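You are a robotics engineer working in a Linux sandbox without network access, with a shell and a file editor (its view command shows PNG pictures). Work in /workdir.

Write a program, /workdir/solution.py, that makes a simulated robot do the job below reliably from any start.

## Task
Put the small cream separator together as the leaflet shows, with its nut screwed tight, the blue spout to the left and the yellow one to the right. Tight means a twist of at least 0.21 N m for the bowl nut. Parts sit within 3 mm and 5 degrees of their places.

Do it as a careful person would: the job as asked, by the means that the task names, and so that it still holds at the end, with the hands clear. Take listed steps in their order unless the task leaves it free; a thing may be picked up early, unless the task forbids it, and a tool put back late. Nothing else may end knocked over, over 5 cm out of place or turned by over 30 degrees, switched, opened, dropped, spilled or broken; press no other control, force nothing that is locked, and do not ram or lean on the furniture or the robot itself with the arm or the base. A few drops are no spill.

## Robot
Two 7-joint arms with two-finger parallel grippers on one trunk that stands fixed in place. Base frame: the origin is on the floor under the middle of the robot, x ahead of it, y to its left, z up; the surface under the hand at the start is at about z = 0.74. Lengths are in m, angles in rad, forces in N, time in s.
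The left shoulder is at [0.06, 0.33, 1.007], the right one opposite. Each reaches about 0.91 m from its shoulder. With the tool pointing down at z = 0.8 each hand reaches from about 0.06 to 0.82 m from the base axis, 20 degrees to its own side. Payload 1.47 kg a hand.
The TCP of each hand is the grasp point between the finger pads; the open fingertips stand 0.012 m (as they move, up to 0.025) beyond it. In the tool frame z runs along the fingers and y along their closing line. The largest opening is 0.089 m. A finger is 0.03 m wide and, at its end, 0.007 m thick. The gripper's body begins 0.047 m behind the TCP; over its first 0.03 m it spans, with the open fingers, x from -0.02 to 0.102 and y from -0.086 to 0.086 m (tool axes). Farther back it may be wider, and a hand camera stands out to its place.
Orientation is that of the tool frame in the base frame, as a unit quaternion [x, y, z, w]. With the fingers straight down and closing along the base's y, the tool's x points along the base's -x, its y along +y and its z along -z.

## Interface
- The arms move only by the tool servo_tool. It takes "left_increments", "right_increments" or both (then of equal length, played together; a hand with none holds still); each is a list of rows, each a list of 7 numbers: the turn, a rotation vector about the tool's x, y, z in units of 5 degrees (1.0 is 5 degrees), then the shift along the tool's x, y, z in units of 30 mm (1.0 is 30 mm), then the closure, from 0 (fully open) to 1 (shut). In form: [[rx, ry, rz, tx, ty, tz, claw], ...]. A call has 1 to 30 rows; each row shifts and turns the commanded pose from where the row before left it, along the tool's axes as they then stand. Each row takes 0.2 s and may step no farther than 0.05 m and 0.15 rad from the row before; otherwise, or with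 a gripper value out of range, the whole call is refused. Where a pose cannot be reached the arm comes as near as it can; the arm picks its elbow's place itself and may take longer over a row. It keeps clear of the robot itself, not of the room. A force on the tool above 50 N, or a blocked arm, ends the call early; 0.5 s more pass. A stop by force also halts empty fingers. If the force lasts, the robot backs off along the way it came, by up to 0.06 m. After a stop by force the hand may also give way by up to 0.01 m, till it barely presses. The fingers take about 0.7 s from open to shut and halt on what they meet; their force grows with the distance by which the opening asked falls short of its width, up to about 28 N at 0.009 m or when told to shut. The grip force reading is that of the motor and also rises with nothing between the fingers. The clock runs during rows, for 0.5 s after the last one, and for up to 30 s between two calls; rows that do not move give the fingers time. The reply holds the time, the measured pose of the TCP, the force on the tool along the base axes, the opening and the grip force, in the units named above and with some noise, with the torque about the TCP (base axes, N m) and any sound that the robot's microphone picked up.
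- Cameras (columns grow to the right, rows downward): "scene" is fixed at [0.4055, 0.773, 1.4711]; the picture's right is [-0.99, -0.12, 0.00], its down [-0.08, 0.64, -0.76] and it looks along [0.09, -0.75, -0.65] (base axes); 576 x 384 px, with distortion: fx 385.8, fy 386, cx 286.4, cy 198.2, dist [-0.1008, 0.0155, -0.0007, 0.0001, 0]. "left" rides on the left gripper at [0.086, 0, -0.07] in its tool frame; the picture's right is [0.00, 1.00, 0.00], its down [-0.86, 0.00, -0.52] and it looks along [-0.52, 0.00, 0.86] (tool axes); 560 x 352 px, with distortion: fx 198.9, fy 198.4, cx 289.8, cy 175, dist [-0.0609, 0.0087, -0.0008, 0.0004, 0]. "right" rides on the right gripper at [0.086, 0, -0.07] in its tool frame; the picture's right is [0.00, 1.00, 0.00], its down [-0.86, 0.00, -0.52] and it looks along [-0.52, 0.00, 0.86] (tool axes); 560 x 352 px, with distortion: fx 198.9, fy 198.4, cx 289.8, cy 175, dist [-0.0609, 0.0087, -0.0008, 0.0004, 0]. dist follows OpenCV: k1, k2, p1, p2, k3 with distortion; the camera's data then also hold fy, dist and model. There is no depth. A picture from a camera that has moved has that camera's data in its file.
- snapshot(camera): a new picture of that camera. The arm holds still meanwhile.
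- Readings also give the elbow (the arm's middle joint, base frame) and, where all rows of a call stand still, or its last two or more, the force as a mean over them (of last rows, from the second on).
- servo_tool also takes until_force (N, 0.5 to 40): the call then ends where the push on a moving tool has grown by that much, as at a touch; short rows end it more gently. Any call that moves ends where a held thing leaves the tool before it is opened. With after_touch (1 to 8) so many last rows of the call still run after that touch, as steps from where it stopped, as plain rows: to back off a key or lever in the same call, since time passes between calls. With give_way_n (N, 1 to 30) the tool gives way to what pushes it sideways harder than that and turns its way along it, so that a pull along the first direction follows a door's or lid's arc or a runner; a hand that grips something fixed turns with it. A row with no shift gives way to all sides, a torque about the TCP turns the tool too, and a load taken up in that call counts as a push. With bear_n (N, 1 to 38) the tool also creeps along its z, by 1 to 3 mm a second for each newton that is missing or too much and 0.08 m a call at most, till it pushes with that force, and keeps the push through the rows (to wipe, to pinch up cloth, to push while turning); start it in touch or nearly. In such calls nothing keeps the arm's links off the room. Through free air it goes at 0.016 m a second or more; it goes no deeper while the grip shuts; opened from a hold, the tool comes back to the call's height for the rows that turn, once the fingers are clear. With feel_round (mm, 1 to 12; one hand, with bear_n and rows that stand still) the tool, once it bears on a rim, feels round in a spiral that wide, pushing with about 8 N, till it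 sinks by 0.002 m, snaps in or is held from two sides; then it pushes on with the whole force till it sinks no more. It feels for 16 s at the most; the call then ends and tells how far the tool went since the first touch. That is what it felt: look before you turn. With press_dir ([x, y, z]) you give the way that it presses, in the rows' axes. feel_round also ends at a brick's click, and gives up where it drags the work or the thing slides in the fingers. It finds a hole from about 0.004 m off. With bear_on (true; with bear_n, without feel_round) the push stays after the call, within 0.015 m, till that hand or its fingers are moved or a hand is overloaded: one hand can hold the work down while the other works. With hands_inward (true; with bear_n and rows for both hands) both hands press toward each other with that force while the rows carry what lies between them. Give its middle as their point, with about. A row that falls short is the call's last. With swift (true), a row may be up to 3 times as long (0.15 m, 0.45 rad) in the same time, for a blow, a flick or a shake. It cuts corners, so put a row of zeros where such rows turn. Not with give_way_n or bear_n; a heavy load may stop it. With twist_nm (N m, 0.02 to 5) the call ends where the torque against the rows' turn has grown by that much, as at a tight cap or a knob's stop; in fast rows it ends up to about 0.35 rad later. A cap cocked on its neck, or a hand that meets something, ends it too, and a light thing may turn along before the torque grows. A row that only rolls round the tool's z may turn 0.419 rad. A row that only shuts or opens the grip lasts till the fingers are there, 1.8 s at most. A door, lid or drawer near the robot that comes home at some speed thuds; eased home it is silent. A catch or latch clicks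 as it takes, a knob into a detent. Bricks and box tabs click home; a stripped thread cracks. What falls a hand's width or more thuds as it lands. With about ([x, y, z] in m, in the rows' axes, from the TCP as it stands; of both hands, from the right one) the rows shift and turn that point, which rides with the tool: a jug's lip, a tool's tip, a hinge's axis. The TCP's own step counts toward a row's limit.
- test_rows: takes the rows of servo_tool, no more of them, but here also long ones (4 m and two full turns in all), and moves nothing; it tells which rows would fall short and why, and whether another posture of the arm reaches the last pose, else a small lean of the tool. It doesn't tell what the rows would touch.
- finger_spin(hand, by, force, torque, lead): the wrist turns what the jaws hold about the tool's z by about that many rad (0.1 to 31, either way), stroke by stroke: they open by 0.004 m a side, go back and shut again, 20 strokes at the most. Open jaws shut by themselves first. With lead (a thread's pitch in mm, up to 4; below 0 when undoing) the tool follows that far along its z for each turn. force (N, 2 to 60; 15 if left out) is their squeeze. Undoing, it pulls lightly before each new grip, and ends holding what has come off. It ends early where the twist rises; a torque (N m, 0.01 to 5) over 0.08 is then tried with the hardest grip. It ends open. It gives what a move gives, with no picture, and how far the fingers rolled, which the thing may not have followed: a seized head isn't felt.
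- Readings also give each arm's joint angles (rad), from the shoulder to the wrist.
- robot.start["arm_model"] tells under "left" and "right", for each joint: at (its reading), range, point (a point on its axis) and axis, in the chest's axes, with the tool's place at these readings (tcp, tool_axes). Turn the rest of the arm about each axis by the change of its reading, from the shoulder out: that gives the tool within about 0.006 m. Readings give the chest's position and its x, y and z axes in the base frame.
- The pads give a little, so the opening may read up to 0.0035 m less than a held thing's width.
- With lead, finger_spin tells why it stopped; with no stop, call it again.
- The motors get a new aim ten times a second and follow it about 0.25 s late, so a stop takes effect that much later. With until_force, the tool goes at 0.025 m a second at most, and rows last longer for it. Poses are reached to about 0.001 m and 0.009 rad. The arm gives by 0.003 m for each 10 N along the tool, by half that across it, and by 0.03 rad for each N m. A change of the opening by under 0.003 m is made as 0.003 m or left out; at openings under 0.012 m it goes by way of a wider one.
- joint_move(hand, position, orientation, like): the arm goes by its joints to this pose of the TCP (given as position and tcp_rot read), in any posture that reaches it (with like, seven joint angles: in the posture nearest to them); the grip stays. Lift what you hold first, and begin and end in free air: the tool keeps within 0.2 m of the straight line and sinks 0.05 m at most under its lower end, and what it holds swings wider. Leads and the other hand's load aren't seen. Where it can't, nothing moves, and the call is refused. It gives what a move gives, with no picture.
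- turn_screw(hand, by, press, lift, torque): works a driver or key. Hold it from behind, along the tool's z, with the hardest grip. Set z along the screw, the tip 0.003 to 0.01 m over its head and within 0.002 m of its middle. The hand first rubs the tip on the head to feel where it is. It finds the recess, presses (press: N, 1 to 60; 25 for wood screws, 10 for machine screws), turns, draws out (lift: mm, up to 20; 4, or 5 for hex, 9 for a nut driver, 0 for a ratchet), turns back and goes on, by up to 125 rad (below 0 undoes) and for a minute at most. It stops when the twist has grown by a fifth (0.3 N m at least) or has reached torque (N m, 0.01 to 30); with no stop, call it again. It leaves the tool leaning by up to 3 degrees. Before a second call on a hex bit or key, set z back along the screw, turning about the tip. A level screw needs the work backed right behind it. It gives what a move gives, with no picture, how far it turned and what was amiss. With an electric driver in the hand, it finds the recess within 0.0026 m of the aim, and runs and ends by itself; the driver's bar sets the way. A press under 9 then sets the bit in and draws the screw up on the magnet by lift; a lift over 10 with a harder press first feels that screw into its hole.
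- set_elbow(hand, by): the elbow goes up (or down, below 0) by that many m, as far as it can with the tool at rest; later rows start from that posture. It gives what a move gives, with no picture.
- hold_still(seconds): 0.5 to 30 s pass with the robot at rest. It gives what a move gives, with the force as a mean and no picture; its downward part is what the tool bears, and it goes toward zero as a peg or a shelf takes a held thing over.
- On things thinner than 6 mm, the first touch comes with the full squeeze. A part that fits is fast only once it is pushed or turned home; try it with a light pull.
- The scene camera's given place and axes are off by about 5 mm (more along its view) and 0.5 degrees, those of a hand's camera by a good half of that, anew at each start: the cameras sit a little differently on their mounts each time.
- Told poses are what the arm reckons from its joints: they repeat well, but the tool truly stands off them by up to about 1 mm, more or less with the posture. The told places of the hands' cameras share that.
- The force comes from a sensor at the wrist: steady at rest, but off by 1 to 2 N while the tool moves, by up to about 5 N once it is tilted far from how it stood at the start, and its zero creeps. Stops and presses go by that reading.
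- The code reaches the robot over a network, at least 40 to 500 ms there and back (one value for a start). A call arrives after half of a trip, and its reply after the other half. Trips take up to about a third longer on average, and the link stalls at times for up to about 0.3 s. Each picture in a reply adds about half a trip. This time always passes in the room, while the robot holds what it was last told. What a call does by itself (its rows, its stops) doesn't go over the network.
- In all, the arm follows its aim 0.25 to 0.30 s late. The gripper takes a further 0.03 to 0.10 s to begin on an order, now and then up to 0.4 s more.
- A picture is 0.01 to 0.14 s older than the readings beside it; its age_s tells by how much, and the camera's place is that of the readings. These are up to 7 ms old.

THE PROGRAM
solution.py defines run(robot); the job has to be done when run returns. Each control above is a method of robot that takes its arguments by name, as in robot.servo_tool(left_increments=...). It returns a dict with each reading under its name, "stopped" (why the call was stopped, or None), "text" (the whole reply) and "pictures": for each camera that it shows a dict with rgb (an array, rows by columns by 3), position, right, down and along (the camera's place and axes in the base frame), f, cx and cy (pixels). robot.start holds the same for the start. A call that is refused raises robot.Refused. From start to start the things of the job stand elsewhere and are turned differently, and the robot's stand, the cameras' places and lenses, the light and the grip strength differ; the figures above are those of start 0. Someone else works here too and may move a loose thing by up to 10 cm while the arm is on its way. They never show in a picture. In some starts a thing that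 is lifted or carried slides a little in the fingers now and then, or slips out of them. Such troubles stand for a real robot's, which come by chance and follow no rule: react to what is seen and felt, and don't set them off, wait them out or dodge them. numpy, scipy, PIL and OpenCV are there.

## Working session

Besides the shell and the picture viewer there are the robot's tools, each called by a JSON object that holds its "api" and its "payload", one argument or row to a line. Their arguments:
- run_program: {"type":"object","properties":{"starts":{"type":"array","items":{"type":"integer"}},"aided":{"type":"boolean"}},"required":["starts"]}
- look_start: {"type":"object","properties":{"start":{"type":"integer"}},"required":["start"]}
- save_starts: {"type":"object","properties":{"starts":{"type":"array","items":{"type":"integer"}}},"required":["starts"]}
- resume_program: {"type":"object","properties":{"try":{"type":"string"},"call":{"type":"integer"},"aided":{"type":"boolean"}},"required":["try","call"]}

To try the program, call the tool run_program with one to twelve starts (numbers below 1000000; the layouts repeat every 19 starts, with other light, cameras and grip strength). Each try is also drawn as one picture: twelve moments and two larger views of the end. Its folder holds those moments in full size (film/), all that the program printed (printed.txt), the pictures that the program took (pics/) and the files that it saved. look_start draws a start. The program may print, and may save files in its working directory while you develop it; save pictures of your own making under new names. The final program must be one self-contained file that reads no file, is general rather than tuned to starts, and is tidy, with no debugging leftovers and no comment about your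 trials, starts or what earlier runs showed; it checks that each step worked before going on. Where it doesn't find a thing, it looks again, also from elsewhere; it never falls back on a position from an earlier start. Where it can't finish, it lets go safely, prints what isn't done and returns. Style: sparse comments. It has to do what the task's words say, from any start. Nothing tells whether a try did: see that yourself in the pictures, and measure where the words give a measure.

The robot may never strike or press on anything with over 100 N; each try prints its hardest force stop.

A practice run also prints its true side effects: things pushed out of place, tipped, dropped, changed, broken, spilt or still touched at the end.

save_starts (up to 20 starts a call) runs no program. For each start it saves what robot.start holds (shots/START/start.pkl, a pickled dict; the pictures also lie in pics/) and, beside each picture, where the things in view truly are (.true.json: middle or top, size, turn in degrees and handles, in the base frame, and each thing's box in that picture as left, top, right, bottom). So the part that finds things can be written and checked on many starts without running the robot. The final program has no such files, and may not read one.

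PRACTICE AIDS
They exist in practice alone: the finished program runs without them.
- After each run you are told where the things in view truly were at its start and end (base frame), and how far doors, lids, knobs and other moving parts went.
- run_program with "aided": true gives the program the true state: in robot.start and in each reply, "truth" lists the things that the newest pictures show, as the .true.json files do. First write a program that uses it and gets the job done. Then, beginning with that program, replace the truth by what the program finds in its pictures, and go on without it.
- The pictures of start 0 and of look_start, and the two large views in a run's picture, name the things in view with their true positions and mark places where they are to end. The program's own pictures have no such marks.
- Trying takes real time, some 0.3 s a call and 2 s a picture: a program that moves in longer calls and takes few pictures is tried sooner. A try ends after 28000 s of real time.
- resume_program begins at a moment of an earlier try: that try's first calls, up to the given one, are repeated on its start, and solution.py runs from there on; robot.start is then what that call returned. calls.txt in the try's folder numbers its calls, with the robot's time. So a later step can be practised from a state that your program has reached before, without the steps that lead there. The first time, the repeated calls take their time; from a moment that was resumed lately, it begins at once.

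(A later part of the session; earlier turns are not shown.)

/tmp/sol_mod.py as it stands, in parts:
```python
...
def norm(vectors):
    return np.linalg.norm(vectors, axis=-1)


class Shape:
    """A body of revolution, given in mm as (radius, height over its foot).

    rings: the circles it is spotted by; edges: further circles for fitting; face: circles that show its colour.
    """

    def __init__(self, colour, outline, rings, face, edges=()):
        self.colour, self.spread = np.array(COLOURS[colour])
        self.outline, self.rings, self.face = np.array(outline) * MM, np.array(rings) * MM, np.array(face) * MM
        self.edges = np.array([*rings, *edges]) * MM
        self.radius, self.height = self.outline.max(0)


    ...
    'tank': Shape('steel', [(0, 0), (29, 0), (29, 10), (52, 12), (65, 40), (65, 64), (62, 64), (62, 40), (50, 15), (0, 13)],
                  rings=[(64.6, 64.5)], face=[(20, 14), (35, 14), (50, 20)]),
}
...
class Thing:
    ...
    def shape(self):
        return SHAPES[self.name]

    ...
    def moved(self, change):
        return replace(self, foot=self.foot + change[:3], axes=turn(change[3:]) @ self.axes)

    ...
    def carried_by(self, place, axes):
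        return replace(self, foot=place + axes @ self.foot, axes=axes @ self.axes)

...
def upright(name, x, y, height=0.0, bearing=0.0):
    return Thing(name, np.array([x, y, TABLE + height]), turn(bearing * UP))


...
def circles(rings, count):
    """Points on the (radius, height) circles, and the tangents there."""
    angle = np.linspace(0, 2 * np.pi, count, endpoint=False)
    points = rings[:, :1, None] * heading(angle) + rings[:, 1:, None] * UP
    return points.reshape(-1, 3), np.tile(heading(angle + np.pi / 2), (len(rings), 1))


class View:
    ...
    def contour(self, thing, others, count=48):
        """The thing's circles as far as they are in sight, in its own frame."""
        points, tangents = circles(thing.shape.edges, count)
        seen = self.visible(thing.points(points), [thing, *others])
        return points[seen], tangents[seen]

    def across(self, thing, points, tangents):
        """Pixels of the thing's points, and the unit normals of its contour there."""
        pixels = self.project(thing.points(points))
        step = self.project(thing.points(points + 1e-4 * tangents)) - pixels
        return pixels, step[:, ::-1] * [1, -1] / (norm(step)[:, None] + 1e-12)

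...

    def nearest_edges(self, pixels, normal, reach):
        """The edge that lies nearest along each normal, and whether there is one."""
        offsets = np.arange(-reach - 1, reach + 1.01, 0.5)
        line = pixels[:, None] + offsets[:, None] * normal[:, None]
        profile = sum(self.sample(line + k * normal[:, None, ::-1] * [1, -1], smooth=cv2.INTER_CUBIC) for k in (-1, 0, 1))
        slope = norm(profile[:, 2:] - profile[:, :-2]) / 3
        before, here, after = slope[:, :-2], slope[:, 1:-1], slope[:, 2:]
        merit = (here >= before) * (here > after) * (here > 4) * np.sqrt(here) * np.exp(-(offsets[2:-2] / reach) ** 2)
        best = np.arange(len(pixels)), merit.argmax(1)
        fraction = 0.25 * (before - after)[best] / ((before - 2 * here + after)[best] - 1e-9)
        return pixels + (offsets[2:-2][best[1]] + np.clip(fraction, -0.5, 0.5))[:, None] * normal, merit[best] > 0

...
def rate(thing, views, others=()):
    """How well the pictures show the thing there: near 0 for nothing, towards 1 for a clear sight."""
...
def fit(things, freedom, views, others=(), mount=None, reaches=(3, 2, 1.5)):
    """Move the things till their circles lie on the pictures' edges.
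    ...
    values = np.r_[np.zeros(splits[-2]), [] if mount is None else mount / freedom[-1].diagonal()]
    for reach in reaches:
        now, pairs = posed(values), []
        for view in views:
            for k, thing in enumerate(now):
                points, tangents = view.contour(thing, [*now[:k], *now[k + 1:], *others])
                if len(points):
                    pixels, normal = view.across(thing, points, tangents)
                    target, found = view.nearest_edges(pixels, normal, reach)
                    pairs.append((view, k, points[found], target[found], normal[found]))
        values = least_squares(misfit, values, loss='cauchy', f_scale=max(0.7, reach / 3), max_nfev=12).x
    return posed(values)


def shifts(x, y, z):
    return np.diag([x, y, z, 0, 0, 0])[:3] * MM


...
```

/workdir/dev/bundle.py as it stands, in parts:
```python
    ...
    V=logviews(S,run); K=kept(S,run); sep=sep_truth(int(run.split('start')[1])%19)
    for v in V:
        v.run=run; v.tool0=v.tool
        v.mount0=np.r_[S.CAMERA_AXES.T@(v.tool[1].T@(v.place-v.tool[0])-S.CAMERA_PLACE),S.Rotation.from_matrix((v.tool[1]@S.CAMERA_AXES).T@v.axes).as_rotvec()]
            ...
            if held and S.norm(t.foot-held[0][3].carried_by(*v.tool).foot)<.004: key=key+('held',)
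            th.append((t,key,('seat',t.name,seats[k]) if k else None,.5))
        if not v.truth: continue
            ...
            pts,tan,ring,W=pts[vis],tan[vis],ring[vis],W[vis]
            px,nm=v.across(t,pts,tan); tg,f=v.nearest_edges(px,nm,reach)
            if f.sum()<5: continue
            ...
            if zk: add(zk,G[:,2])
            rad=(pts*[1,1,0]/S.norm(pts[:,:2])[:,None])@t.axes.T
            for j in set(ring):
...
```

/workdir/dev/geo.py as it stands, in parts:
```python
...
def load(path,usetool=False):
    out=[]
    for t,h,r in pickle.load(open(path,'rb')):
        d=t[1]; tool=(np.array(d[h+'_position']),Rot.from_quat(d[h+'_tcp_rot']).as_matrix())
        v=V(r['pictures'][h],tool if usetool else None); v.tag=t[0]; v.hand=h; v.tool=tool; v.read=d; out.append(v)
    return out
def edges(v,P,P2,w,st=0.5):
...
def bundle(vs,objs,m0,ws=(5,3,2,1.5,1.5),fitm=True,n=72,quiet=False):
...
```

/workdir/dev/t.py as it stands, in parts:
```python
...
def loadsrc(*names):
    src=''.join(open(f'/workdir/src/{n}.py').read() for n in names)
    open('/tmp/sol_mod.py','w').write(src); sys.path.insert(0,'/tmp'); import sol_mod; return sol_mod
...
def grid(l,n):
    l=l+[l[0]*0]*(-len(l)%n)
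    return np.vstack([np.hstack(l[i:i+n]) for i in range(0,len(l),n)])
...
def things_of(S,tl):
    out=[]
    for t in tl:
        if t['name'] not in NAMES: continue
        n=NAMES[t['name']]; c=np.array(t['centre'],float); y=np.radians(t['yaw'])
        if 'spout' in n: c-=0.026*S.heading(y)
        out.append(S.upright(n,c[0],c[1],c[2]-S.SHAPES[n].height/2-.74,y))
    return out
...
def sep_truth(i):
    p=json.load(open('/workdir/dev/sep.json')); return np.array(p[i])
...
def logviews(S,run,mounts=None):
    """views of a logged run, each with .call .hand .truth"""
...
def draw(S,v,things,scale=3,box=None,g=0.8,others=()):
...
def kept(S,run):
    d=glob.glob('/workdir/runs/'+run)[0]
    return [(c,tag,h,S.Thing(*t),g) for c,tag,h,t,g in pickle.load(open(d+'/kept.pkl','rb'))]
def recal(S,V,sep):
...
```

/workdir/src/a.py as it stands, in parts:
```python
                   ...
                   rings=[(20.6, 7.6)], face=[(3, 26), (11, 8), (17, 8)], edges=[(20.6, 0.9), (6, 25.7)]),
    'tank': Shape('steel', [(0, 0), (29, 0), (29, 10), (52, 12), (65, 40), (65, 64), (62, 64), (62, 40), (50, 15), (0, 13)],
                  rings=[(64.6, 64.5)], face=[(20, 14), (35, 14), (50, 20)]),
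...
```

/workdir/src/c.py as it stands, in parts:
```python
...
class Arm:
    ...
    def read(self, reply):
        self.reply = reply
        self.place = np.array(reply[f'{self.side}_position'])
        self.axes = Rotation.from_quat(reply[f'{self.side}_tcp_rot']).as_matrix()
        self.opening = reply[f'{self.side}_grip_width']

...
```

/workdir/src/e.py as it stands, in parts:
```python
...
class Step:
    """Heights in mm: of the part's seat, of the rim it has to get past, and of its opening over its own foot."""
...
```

View /workdir/v/a.png

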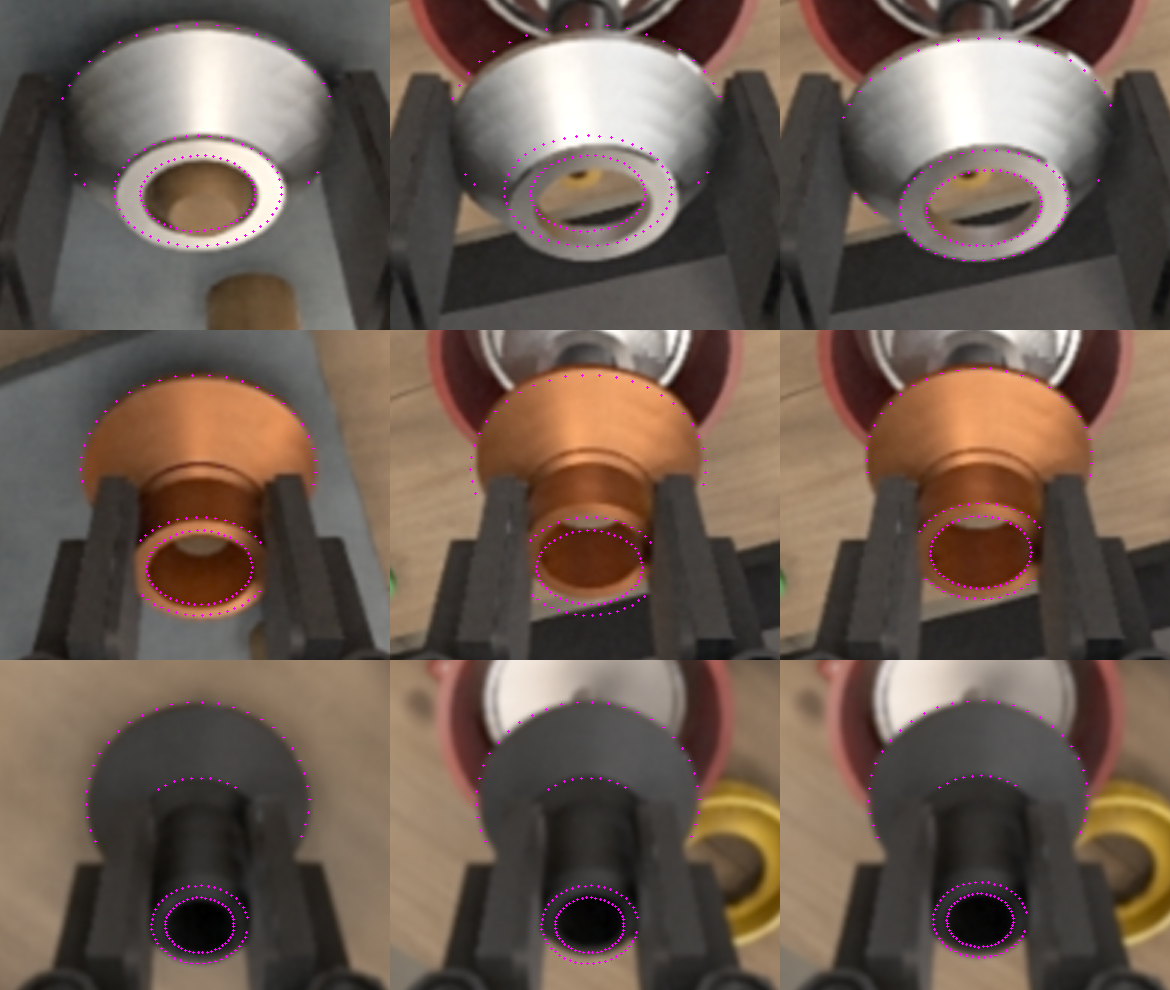

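```bash
cd /workdir && python - <<'E'
import pickle
st,L=pickle.load(open('runs/016_start1/log.pkl','rb'))
for i in (251,252,253,254):
    n,k,r=L[i]; print(i+1,n,{a:b for a,b in k.items() if 'incr' not in a},r['left_position'],r['left_grip_width'],{a:b for a,b in r.items() if not a.startswith(('left','right','chest','text','truth','pict'))})
print([l for l in L[254][2]['text'].split('\n') if not l.startswith(('left_','right_','chest'))])
print([t for t in L[257][2]['truth'] if 'nut' in t['name'] or 'hood' in t['name']])
E
cat > dev/after.py <<'E'
import sys; sys.path.insert(0,'/workdir/dev')
from t import *
S=loadsrc('a','b','c','d','e'); S.note=lambda*a:None; S.truth_note=lambda*a:None
np.set_printoptions(precision=1)
for run in sys.argv[1:]:
    V=logviews(S,run); sep=sep_truth(int(run.split('start')[1])%19); M=recal(S,V,sep)
    N=[l.split() for l in open(glob.glob('/workdir/runs/'+run)[0]+'/notes.txt')]
    calls=[int(l[0]) for l in N if l[1]=='after']; seats=[int(l[0]) for l in N if l[1]=='inspect']
    stack=[S.upright('separator',*((M['leftS']+M['rightS'])/2)[:2])]; steps=list(S.LEAFLET); steps.insert(9,S.Step('nut',154,0))
    print(run,(stack[0].foot[:2]-sep[:2])*1e3)
    for c,st in zip(calls,steps):
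        v=[v for v in V if v.call==c][0]; goal=S.upright(st.name,*stack[0].foot[:2],st.seat,st.bearing)
        if st.name=='nut' and stack[-1].name=='nut': stack.pop()
        T=min([t for t in things_of(S,v.truth) if t.name==st.name],key=lambda t:S.norm(t.foot-goal.foot))
        o=S.fit([stack[0]],[S.shifts(1.5,1.5,0)],[v],stack[1:]+[goal])[0]; n=len(v.contour(stack[0],stack[1:]+[goal])[0])
        a=S.fit([goal],[S.shifts(1.5,1.5,0)],[v],stack)[0]
        b=S.fit([goal],[[*S.shifts(1.5,1.5,2),*np.eye(6)[3:5]*.02]],[v],stack)[0]
        prof=[S.rate(goal.moved(np.r_[a.foot-goal.foot+[0,0,z*1e-3],0,0,0]),[v],stack) for z in(-4,-2,2,4,8)]
        print(f'{st.name:12s} T',(T.foot-goal.foot)*1e3,'sep',(o.foot-stack[0].foot)[:2]*1e3,n,'xy',(a.foot-goal.foot)[:2]*1e3,f'{S.rate(a,[v],stack):.2f}','free',(b.foot-goal.foot)*1e3,f'{np.degrees(b.lean):.1f} {S.rate(b,[v],stack):.2f}',np.round(np.array(prof)*100).astype(int))
        stack.append(a)
E
python dev/after.py 016_start0 016_start1 016_start2
```

```text
252 servo_tool {'bear_n': 5} [0.4795, -0.0002, 0.9311] 0.03 {'stopped': None, 'clock': 489.6}
253 finger_spin {'hand': 'left', 'by': 20, 'force': 20, 'torque': 0.3, 'lead': 1.5} [0.4795, -0.0009, 0.9295] 0.0452 {'stopped': None, 'clock': 554.0, 'fingers rolled': 18.151, 'strokes': 7}
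254 finger_spin {'hand': 'left', 'by': 20, 'force': 20, 'torque': 0.3, 'lead': 1.5} [0.4795, -0.0003, 0.9283] 0.0445 {'stopped': None, 'clock': 614.7, 'fingers rolled': 15.533, 'strokes': 6}
255 finger_spin {'hand': 'left', 'by': 20, 'force': 20, 'torque': 0.3, 'lead': 1.5} [0.4795, -0.0005, 0.9275] 0.0445 {'stopped': 'the twist at the wrist rose to the torque asked for', 'clock': 647.5, 'fingers rolled': 3.176, 'strokes': 4}
['clock: 647.5', 'fingers rolled: 3.176', 'strokes: 4', 'stopped: the twist at the wrist rose to the torque asked for']
[{'name': 'bowl hood', 'centre': [0.481, 0.0, 0.863], 'size': [0.066, 0.064, 0.062], 'yaw': 176.0, 'tilt': 0, 'foot_top_z': [0.832, 0.894]}, {'name': 'bowl nut', 'centre': [0.48, 0.0, 0.9], 'size': [0.03, 0.03, 0.013], 'yaw': 132.0, 'tilt': 0, 'foot_top_z': [0.894, 0.907]}]
016_start0 [ 0.2 -0. ]
carrier      T [-0.2  0.   0. ] sep [0.  0.1] 177 xy [-0.1  0.6] 0.18 free [-0.3  0.6  0.2] 0.6 0.18 [ 6 16 16 15  8]
disc         T [-0.2  0.  -0.4] sep [-0.1 -0.2] 189 xy [ 0.3 -0.4] 0.31 free [-0.2 -0.3 -1.1] 0.2 0.31 [25 30 28 22 16]
disc         T [-0.2  0.  -0.4] sep [ 0.  -0.4] 189 xy [ 0.5 -0.1] 0.33 free [0.5 0.  0.3] 0.7 0.33 [29 33 31 25 13]
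disc         T [-1.2  0.  -0.4] sep [ 0.1 -0.2] 189 xy [-0.9  0.1] 0.36 free [-1.4 -0.1  1.7] 3.8 0.39 [30 35 34 24 15]
disc         T [-0.2 -1.  -0.4] sep [ 0.1 -0.4] 189 xy [ 0.3 -1.1] 0.30 free [ 0.4 -1.   1.9] 2.1 0.32 [29 29 28 20 11]
disc         T [-0.2  0.  -0.4] sep [ 0.1 -0.1] 182 xy [-0.1 -0.3] 0.41 free [-0.2 -0.3  0.2] 1.2 0.41 [35 40 38 28 15]
necked disc  T [ 0.8 -1.  -0.5] sep [-0.1  0.1] 167 xy [ 1.1 -0.6] 0.44 free [ 1.  -0.5 -0. ] 0.3 0.44 [26 39 40 29 13]
hood         T [-0.2  0.   0. ] sep [-0.1 -0.2] 167 xy [ 0.5 -0.3] 0.56 free [ 0.8 -0.7  0.4] 0.5 0.56 [39 56 53 43 20]
nut          T [-0.2  0.  -0.5] sep [-0.1 -0.3] 123 xy [-0.1 -0.4] 0.47 free [-0.2 -0.4 -0.1] 0.4 0.47 [15 41 39 13  2]
nut          T [-0.2  0.  -0.5] sep [-0.  -0.3] 158 xy [-0.2 -0.2] 0.55 free [ 0.3 -0.4  0.4] 2.2 0.55 [28 52 45 16  2]
blue spout   T [ 0.8 -1.   0. ] sep [-0.2  0.1] 79 xy [ 1.3 -0.5] 0.62 free [ 1.3 -0.1 -0.2] 1.4 0.63 [45 60 56 36 21]
yellow spout T [ 0.8 -1.   0. ] sep [ 0.3 -0.3] 48 xy [ 1.2 -0.5] 0.62 free [ 1.  -0.5  0.5] 0.5 0.61 [34 50 54 28 20]
chamber      T [ 0.8 -1.   0. ] sep [ 0.6 -1.1] 13 xy [ 1.4 -0.7] 0.58 free [ 2.1 -0.5 -0.4] 2.6 0.60 [45 50 51 39 18]
float        T [ 0.8 -5.   0.2] sep [-0.1 -0.7] 14 xy [0.4 0.8] 0.00 free [-0.1  0.9  0. ] 1.2 0.01 [ 3  2 -1  0  5]
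tank         T [-0.2 -4.   0. ] sep [-0.  -0.2] 18 xy [ 0.8 -2.4] 0.54 free [ 0.7 -3.4  1.1] 1.2 0.46 [32 39 36 18 16]
016_start1 [-0.5 -0.6]
carrier      T [0.5 0.6 0. ] sep [-0.1  0.2] 176 xy [-0.2  0.5] 0.22 free [-0.4  0.1 -0.5] 0.6 0.23 [11 21 21 17  9]
disc         T [-0.5  0.6 -0.4] sep [ 0.1 -0.2] 189 xy [-0.3  0.2] 0.36 free [0.  0.1 0.3] 0.7 0.37 [33 37 32 27 23]
disc         T [ 0.5  0.6 -0.4] sep [-0.2 -0.1] 189 xy [0.3 0. ] 0.38 free [ 0.6 -0.1  0.5] 0.5 0.38 [31 37 33 28 16]
disc         T [-0.5  0.6 -0.4] sep [-0.3 -0.1] 190 xy [-0.7 -0.1] 0.36 free [-0.6 -0.2  1.1] 1.4 0.37 [31 37 31 24 17]
disc         T [ 0.5 -0.4 -0.4] sep [ 0.  -0.2] 189 xy [-0.  -0.8] 0.38 free [-0.4 -0.7  0.6] 2.3 0.38 [34 40 36 27 16]
disc         T [ 0.5  0.6 -0.4] sep [-0.1 -0.1] 182 xy [-0.2  0.1] 0.44 free [-0.3  0.1 -0. ] 0.5 0.44 [35 45 37 26 16]
necked disc  T [ 0.5 -0.4 -0.5] sep [ 0.1 -0.1] 167 xy [ 0.3 -0.8] 0.52 free [ 0.  -0.7 -0.3] 0.4 0.52 [33 46 43 27 11]
hood         T [1.5 0.6 0. ] sep [ 0.1 -0.2] 166 xy [ 0.9 -0. ] 0.53 free [ 1.1 -0.4  0.3] 0.3 0.53 [25 46 48 33 11]
nut          T [ 0.5  0.6 -0.5] sep [-0.1 -0.2] 122 xy [-0.3 -0. ] 0.38 free [ 0.1 -0.5  0.9] 0.4 0.37 [13 27 26  8  1]
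nut          T [ 0.5  0.6 -0.5] sep [0. 0.] 159 xy [-0.2  0.2] 0.39 free [ 0.6 -0.7  1.1] 3.2 0.40 [16 37 26  7 -2]
blue spout   T [1.5 0.6 0. ] sep [0.1 0.2] 81 xy [1.3 0.1] 0.62 free [ 1.1  0.  -0.3] 0.5 0.62 [42 58 54 39 23]
yellow spout T [1.5 0.6 0. ] sep [0.5 0.1] 48 xy [ 0.9 -0.2] 0.64 free [ 0.8 -0.3 -0. ] 0.6 0.64 [39 61 52 29 25]
chamber      T [0.5 0.6 0. ] sep [ 0.1 -0.2] 16 xy [ 0.3 -0.1] 0.60 free [ 0.6  0.1 -0.6] 2.2 0.67 [53 55 57 40 16]
float        T [ 2.5 -0.4  0.2] sep [0.5 0.8] 14 xy [ 1.8 -0.6] 0.43 free [ 1.5 -0.2 -0.6] 0.6 0.44 [10 33 26  9  1]
tank         T [ 3.5 -1.4  0. ] sep [ 0.3 -0.2] 16 xy [ 1.1 -1.2] 0.44 free [ 1.8 -1.2  0.1] 0.6 0.44 [29 44 24 18 15]
016_start2 [ 0.2 -0.2]
carrier      T [-0.2  0.2  0. ] sep [-0.2 -0.1] 156 xy [ 0.1 -0.7] 0.21 free [-0.4 -0.5 -1.7] 1.2 0.21 [13 21 23 25 25]
disc         T [ 0.8  0.2 -0.4] sep [ 0.1 -0.3] 189 xy [ 1.2 -0.4] 0.32 free [ 1.5 -0.5  0.1] 1.6 0.31 [26 30 30 27 23]
disc         T [-0.2  0.2 -0.4] sep [-0.1 -0. ] 189 xy [-0.2 -0.4] 0.30 free [ 0.4 -0.6  0.8] 1.3 0.30 [31 33 26 23 15]
disc         T [-0.2  0.2 -0.4] sep [-0.2 -0.1] 189 xy [-0.2 -0.2] 0.28 free [ 0.8 -1.   2.5] 3.0 0.29 [28 30 26 20 16]
disc         T [-0.2  0.2 -0.4] sep [ 0.1 -0.2] 189 xy [-0.  -0.6] 0.32 free [ 0.6 -0.3  1.5] 0.7 0.31 [30 32 28 25 16]
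disc         T [-0.2  0.2 -0.4] sep [ 0.1 -0.3] 183 xy [ 0.5 -0.6] 0.38 free [ 1.1 -0.1  2.1] 1.9 0.37 [37 39 34 26 14]
necked disc  T [-1.2  0.2 -0.5] sep [-0.3 -0.1] 167 xy [-1.  -0.2] 0.41 free [-0.6 -0.3  1.1] 0.3 0.41 [28 39 36 31 21]
hood         T [0.8 0.2 0. ] sep [-0.3 -0.1] 163 xy [ 0.7 -0.2] 0.42 free [ 0.9 -0.2  1.4] 0.6 0.42 [29 41 37 29 18]
nut          T [-0.2  0.2 -0.5] sep [-0.   0.1] 122 xy [0.1 0.1] 0.40 free [0.1 0.1 0.2] 0.5 0.40 [20 36 37 20  5]
nut          T [-0.2  0.2 -0.5] sep [-0.1 -0.1] 158 xy [-0.5  0.2] 0.36 free [-0.1 -0.3  0.8] 0.5 0.36 [18 34 25  7 -2]
blue spout   T [-0.2  0.2  0. ] sep [-0.1 -0.1] 96 xy [0.2 0.1] 0.68 free [ 0.2  0.1 -0. ] 0.1 0.68 [64 69 65 56 34]
yellow spout T [-0.2  1.2  0. ] sep [-0.1 -0.4] 73 xy [-0.3  1. ] 0.66 free [-0.3  1.1 -0.2] 0.1 0.66 [46 63 55 36 21]
chamber      T [-0.2  0.2  0. ] sep [0. 0.] 0 xy [0.5 0.3] 0.52 free [ 0.1  0.3 -0.8] 0.3 0.52 [55 55 47 39 36]
float        T [1.8 0.2 0.2] sep [-0.8  0.5] 18 xy [ 1.8 -0.3] 0.27 free [ 0.9 -0.3 -1.5] 0.5 0.27 [ 7 23 21  6 -1]
tank         T [-1.2  0.2  0. ] sep [0. 0.] 0 xy [-1.1  0.2] 0.52 free [-0.7  0.2 -1.1] 0.2 0.53 [32 52 46 33 27]
```

```bash
cd /workdir && python - <<'E'
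import sys; sys.path.insert(0,'dev')
from t import *
S=loadsrc('a','b'); np.set_printoptions(precision=1)
ims=[]
for run in('016_start0','016_start1','016_start2'):
    V=logviews(S,run); K=kept(S,run); M=recal(S,V,sep_truth(int(run[-1])))
    c,tag,h,t,g=[k for k in K if k[3].name=='tank'][-1]
    vs=[v for v in V if v.call>c][:3]
    v=vs[1]; th=t.carried_by(*v.tool); ims.append(draw(S,v,[th],2,(th.foot+[0,0,.05],290,230),g=1))
    v=vs[2]; th=[t for t in things_of(S,v.truth) if t.name=='tank'][0]; ims.append(draw(S,v,[th],2,(th.foot+[0,0,.05],290,230),g=1))
    print([t for t in v.truth if 'tank' in t['name']])
cv2.imwrite('v/a.png',grid(ims,2))
E
```

```text
[{'name': 'milk tank', 'centre': [0.53, 0.046, 0.968], 'size': [0.132, 0.129, 0.064], 'yaw': -114.0, 'tilt': 0, 'foot_top_z': [0.936, 1.0]}]
[{'name': 'milk tank', 'centre': [0.483, -0.002, 0.968], 'size': [0.132, 0.129, 0.064], 'yaw': 18.0, 'tilt': 0, 'foot_top_z': [0.936, 1.0]}]
[{'name': 'milk tank', 'centre': [0.629, 0.15, 0.968], 'size': [0.132, 0.129, 0.064], 'yaw': -138.0, 'tilt': 0, 'foot_top_z': [0.936, 1.0]}]
```

View /workdir/v/a.png

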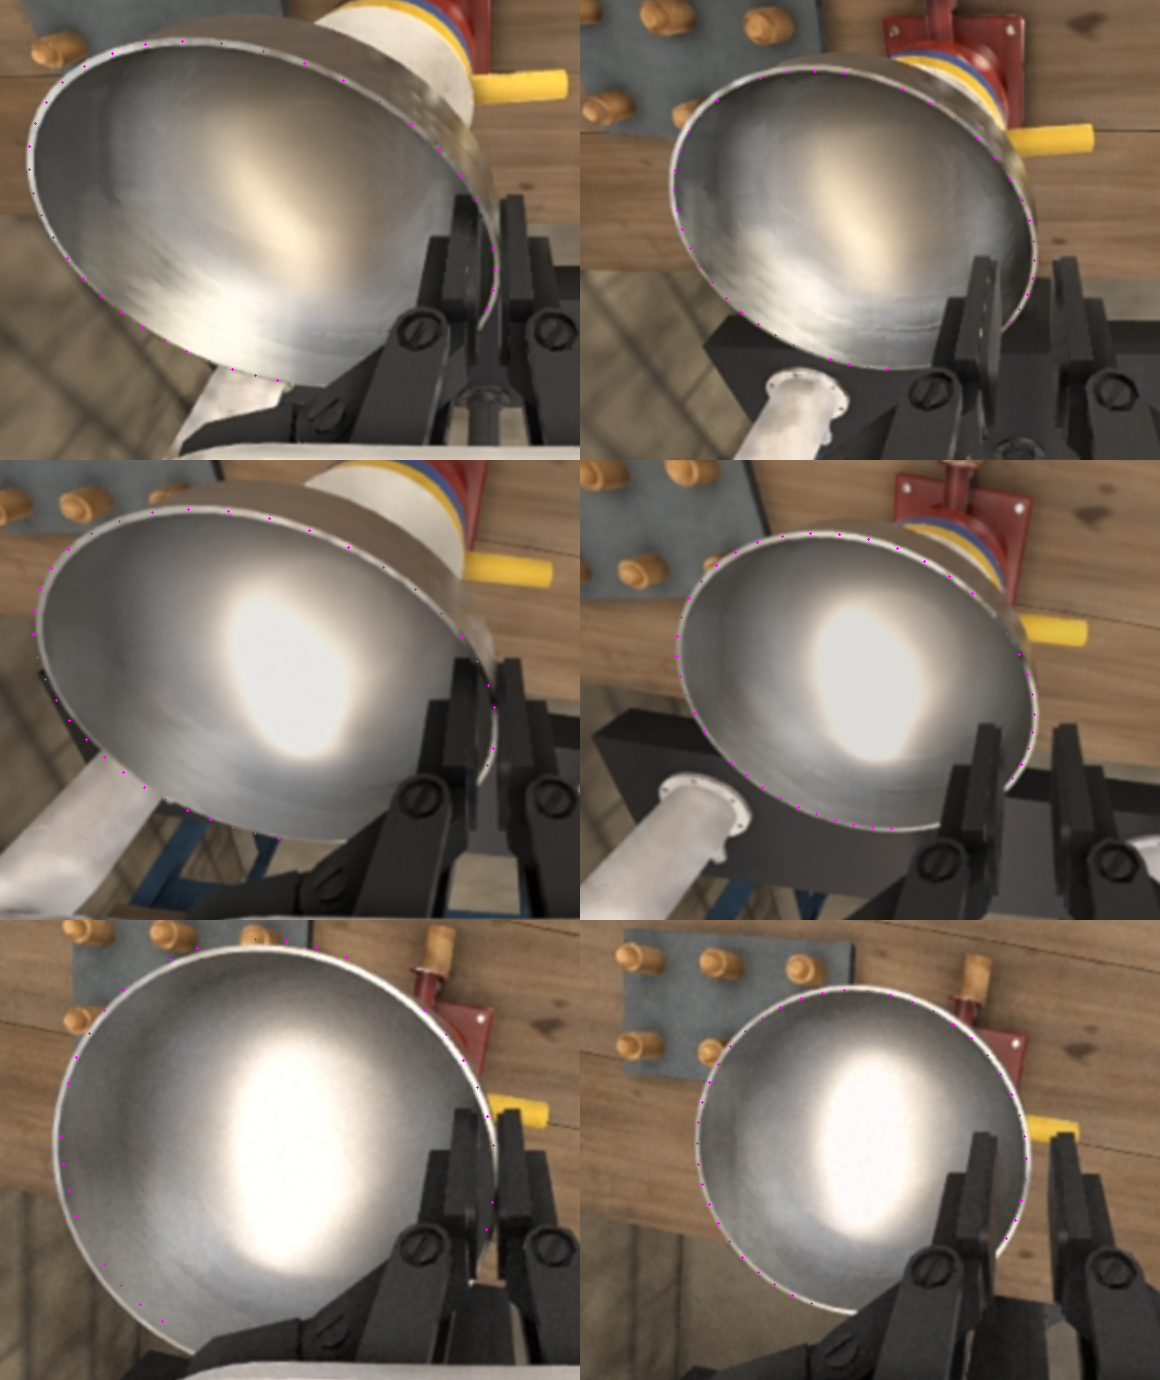

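```bash
cd /workdir && cat > dev/ed.py <<'E'
def sub(f,a,b):
    f='/workdir/src/'+f+'.py'; s=open(f).read(); assert s.count(a)==1,(f,s.count(a),a); open(f,'w').write(s.replace(a,b))
def between(f,a,b,new):
    f='/workdir/src/'+f+'.py'; s=open(f).read(); assert s.count(a)==1,(f,s.count(a),a); i=s.index(a); j=s.index(b,i+1) if b else len(s); open(f,'w').write(s[:i]+new+s[j:])
E
python - <<'E'
import sys; sys.path.insert(0,'dev')
from ed import *
sub('a','''    rings: the circles it is spotted by; edges: further circles for fitting; face: circles that show its colour.
    """

    def __init__(self, colour, outline, rings, face, edges=()):
''','''    rings: the circles it is spotted by; edges: further circles for fitting; face: circles that show its colour.
    bright_rim: its circles bound a thin bright band, the inner one being given by a negative radius.
    """

    def __init__(self, colour, outline, rings, face, edges=(), bright_rim=False):
        self.bright_rim = bright_rim
''')
sub('a',"rings=[(64.6, 64.5)], face=[(20, 14), (35, 14), (50, 20)]),","rings=[(65.5, 64)], face=[(20, 14), (35, 14), (50, 20)], edges=[(-63.3, 64)], bright_rim=True),")
sub('b','''    def nearest_edges(self, pixels, normal, reach):
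        """The edge that lies nearest along each normal, and whether there is one."""''','''    def nearest_edges(self, pixels, normal, reach, falling):
        """The edge that lies nearest along each normal, and whether there is one; if asked, only bright to dark."""''')
sub('b','''        slope = norm(profile[:, 2:] - profile[:, :-2]) / 3
''','''        change = (profile[:, 2:] - profile[:, :-2]) / 3
        slope = norm(np.maximum(change, 0) if falling else change)
''')
sub('b','view.nearest_edges(pixels, normal, reach)','view.nearest_edges(pixels, normal, reach, thing.shape.bright_rim)')
E
sed -i 's/v.nearest_edges(px,nm,reach)/v.nearest_edges(px,nm,reach,t.shape.bright_rim)/; s/rad=(pts\*\[1,1,0\]\/S.norm(pts\[:,:2\])\[:,None\])@t.axes.T/rad=(np.sign(t.shape.edges[ring,0])[:,None]*pts*[1,1,0]\/S.norm(pts[:,:2])[:,None])@t.axes.T/' dev/bundle.py
python - <<'E'
import sys; sys.path.insert(0,'/workdir/dev')
from t import *
S=loadsrc('a','b')
V=logviews(S,'016_start2'); v=V[-1]; th=[t for t in things_of(S,v.truth) if t.name=='tank'][0]
p,t=S.circles(th.shape.edges[:1],4); px,n=v.across(th,p,t); print(((px-px.mean(0))*n).sum(1))
E
```

```text
[-83.1146 -82.5759 -86.6073 -78.6701]
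```

```bash
cd /workdir && sed -i 's/reach, falling)/reach, rising)/; s/if asked, only bright to dark/if asked, only dark to bright/; s/if falling else/if rising else/' src/b.py && cat > /tmp/p.py <<'E'
s=open('/workdir/dev/bundle.py').read()
s=s.replace("    for v in V:\n        v.run=run","    recal(S,V,sep)\n    for v in V:\n        v.run=run").replace("('seat',t.name,seats[k]) if k else None,.5))","('seat',t.name,seats[k]) if k else None,1.5 if t.name=='tank' else .6))")
open('/workdir/dev/bundle.py','w').write(s)
E
python /tmp/p.py; python dev/bundle.py 016_start0 016_start1 016_start2 016_start3; python dev/inhand.py 016_start0 016_start1 016_start2 | grep tank;  python dev/after.py 016_start0 016_start1 016_start2 | grep tank
```

```text
235 views
0 86572 mad 0.1747126916943932
1 85664 mad 0.16309632713506128
2 84932 mad 0.15969574555475277
3 85035 mad 0.16046040876209125
separator (50.0,122.1)->(49.96,122.46) [n3462 0.13] (45.8,122.0)->(45.73,122.35) [n3479 0.11] (37.3,97.4)->(37.28,97.71) [n3053 0.14] (5.0,166.5)->(4.97,166.84) [n3490 0.20]
carrier (27.7,0.7)->(27.72,1.07) [n1727 0.23] (15.2,15.5)->(15.15,15.77) [n962 0.27] (8.6,46.0)->(8.61,46.27) [n2325 0.46] (6.1,46.0)->(6.08,46.37) [n2243 0.22]
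disc (27.6,2.5)->(27.57,2.90) [n8461 0.19] (15.0,16.8)->(15.02,17.21) [n8414 0.15] (10.3,16.8)->(10.31,17.16) [n7989 0.13]
necked disc (27.5,2.3)->(27.51,2.68) [n3204 0.14] (13.6,31.0)->(13.58,31.36) [n3530 0.12] (10.2,31.0)->(10.25,31.39) [n3545 0.18]
hood (19.1,62.0)->(19.09,62.38) [n1243 0.15] (6.3,62.0)->(6.33,62.40) [n705 0.13] (33.0,32.9)->(33.05,33.26) [n945 0.15] (33.0,0.0)->(33.02,0.38) [n504 0.16] (18.9,50.2)->(18.91,50.65) [n576 0.11]
nut (14.8,13.0)->(14.76,13.36) [n2119 0.17] (5.9,13.1)->(5.90,13.51) [n2224 0.23] (14.6,0.1)->(14.57,0.46) [n933 0.14]
blue spout (49.1,28.2)->(49.09,28.51) [n3655 0.16] (45.7,28.2)->(45.66,28.53) [n3286 0.12] (26.5,24.8)->(26.50,25.15) [n3450 0.22] (48.9,6.0)->(48.86,6.35) [n1235 0.16]
chamber (49.2,8.7)->(49.27,9.02) [n630 0.14] (24.7,46.4)->(24.64,46.67) [n523 0.21]
float (20.6,7.6)->(20.63,7.96) [n2581 0.13] (20.6,0.9)->(20.37,1.01) [n1113 0.41] (6.0,25.7)->(6.00,26.03) [n2606 0.22]
tank (65.5,64.0)->(65.97,64.40) [n431 0.14] (-63.3,64.0)->(-64.27,64.35) [n392 0.11]
{('disc', np.float64(0.0275)): np.float64(-0.1), ('necked disc', np.float64(0.0275)): np.float64(0.11), ('carrier', np.float64(0.092)): np.float64(0.09), ('disc', np.float64(0.096)): np.float64(-0.4), ('disc', np.float64(0.1)): np.float64(-0.29), ('disc', np.float64(0.10400000000000001)): np.float64(0.0), ('disc', np.float64(0.108)): np.float64(0.72), ('disc', np.float64(0.112)): np.float64(0.15), ('necked disc', np.float64(0.116)): np.float64(-0.03), ('hood', np.float64(0.092)): np.float64(0.38), ('nut', np.float64(0.163)): np.float64(0.14), ('nut', np.float64(0.154)): np.float64(0.39), ('blue spout', np.float64(0.116)): np.float64(-0.16), ('yellow spout', np.float64(0.138)): np.float64(0.27), ('chamber', np.float64(0.16)): np.float64(-0.07), ('float', np.float64(0.178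)): np.float64(0.04), ('tank', np.float64(0.196)): np.float64(-0.03)}
016_start0 left [-0.18  0.4  -0.1   0.7   0.6   0.06]
016_start0 right [-0.45 -0.23 -0.1  -2.32  1.84  1.37]
016_start1 left [-0.58 -0.1  -0.01 -0.37  0.4  -0.03]
016_start1 right [-0.11 -0.15 -0.4  -0.08 -0.41 -1.79]
016_start2 left [-0.37  0.37 -0.16  0.63  0.88 -1.63]
016_start2 right [-0.18  0.29 -0.38 -0.44  0.17 -0.12]
016_start3 left [-0.42  0.05 -0.17 -0.89 -0.31 -2.44]
016_start3 right [ 0.07  0.63 -0.06  1.25 -0.82  1.74]
459 tank          closed [ 0.6  0.5 -0.7  0.5  0.5] 0.53 over [ 1.3  0.5 -0.5  0.4  1. ] 0.52 diff [ 0.7 -0.   0.2 -0.1  0.5]
355 tank          closed [ 0.2  0.5 -0.6 -0.1 -0.1] 0.57 over [-0.4  0.7  0.4 -0.3 -0.2] 0.52 diff [-0.6  0.2  1.  -0.3 -0.1]
348 tank          closed [ 0.7 -0.3 -0.9  1.5  2.6] 0.50 over [ 1.  -1.5  0.3  2.5  3.2] 0.46 diff [ 0.2 -1.2  1.2  0.9  0.6]
tank         T [-0.2 -4.   0. ] sep [-0.  -0.2] 18 xy [ 0.8 -2.5] 0.51 free [-1.  -1.1 -1.2] 1.2 0.45 [30 38 41 26 18]
tank         T [ 3.5 -1.4  0. ] sep [ 0.3 -0.2] 16 xy [ 0. -2.] 0.42 free [ 3.  -2.5  1.4] 2.1 0.42 [21 33 30 19 17]
tank         T [-1.2  0.2  0. ] sep [0. 0.] 0 xy [0.3 0.3] 0.54 free [ 0.  -0.4  1.6] 0.1 0.60 [36 46 52 43 27]
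```

```bash
cd /workdir && python - <<'E'
import sys; sys.path.insert(0,'dev')
from ed import *
sub('a',"rings=[(65.5, 64)], face=[(20, 14), (35, 14), (50, 20)], edges=[(-63.3, 64)], bright_rim=True),","rings=[(66, 64)], face=[(20, 14), (35, 14), (50, 20)], edges=[(-64.3, 64)], bright_rim=True),")
sub('a',"(52, 12), (65, 40), (65, 64), (62, 64), (62, 40),","(52, 12), (66, 40), (66, 64), (64, 64), (64, 40),")
E
python dev/inhand.py 016_start0 016_start1 016_start2 | grep tank;  python dev/after.py 016_start0 016_start1 016_start2 | grep tank; grep -h -A1 "confirm tank\|closed 0.006" runs/016*/notes.txt
```

```text
459 tank          closed [-0.4 -0.2 -0.   0.2  0.3] 0.57 over [-0.2 -0.1  0.3  0.1  0.4] 0.56 diff [ 0.2  0.1  0.3 -0.2  0.1]
355 tank          closed [-1.2 -0.4  0.4 -0.1 -0.2] 0.58 over [-1.3  0.2  1.  -0.7 -0.2] 0.56 diff [-0.   0.5  0.5 -0.6 -0.1]
348 tank          closed [ 3.5  3.6 -2.  -3.4  2.5] 0.28 over [ 0.8 -0.4  0.3 -0.3  0.5] 0.24 diff [-2.7 -3.9  2.2  3.1 -2.1]
tank         T [-0.2 -4.   0. ] sep [-0.  -0.1] 17 xy [0.8 0.3] 0.27 free [ 0.3 -2.8 -0.4] 0.6 0.61 [28 35 16  9 13]
tank         T [ 3.5 -1.4  0. ] sep [ 0.3 -0.2] 16 xy [ 2.7 -1.8] 0.58 free [ 2.2 -2.6  0.7] 2.4 0.46 [32 43 50 26 19]
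tank         T [-1.2  0.2  0. ] sep [0. 0.] 0 xy [-0.6  0.1] 0.60 free [-0.5  0.   0.1] 0.1 0.60 [39 52 52 36 27]
426 confirm tank ([0.6521 -0.3071 0.7400] [1.3 -2.4 0.0] 0.000 0.556)
426       truth-est [-0.1 0.1 0.0] tilt 0 yaw -116.0
--
429 closed 0.006 0.006 held [0.9 -62.6 72.3] d [-0.7 -0.1 -0.5] F (0.000 -0.300 0.200)
434 STOPPED stopped in row 5 (right hand): the held thing left the tool; the commanded pose is now the measured one
--
456 confirm tank ([0.6242 -0.2280 0.7400] [2.4 -1.8 0.0] 0.000 0.531)
456       truth-est [-1.2 -1.0 0.0] tilt 0 yaw -113.0
--
459 closed 0.006 0.006 held [0.4 -62.3 72.0] d [-0.1 0.0 -1.0] F (-0.700 -0.600 0.300)
466 inspect [-0.7 -62.7 73.4] change [-1.1 -0.2 1.4] rot [0.2 -0.0 0.0] best [-1.0 0.0 -1.0 0.0 0.0 0.0] 0.513
--
352 confirm tank ([0.5653 -0.2959 0.7400] [2.0 -2.1 0.0] 0.000 0.502)
352       truth-est [1.7 1.9 0.0] tilt 0 yaw 8.0
--
355 closed 0.006 0.006 held [0.7 -63.1 71.8] d [-0.3 -0.3 -0.5] F (0.000 -0.700 0.500)
362 inspect [-1.7 -62.7 73.8] change [-2.4 -0.2 1.9] rot [-0.3 -0.7 0.0] best [-1.0 -0.2 -1.0 0.0 0.0 0.0] 0.479
--
345 confirm tank ([0.6950 -0.2803 0.7400] [3.3 -3.1 0.0] 0.000 0.523)
345       truth-est [-2.0 1.3 0.0] tilt 0 yaw -148.0
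--
348 closed 0.006 0.006 held [-22.8 -62.1 66.4] d [0.1 0.5 -2.0] F (0.000 -0.900 1.0)
355 inspect [-23.9 -62.5 63.3] change [-1.1 -0.0 -3.1] rot [0.2 -0.1 0.0] best [-2.1 -0.4 2.3 0.0 -0.0 0.0] 0.500
```

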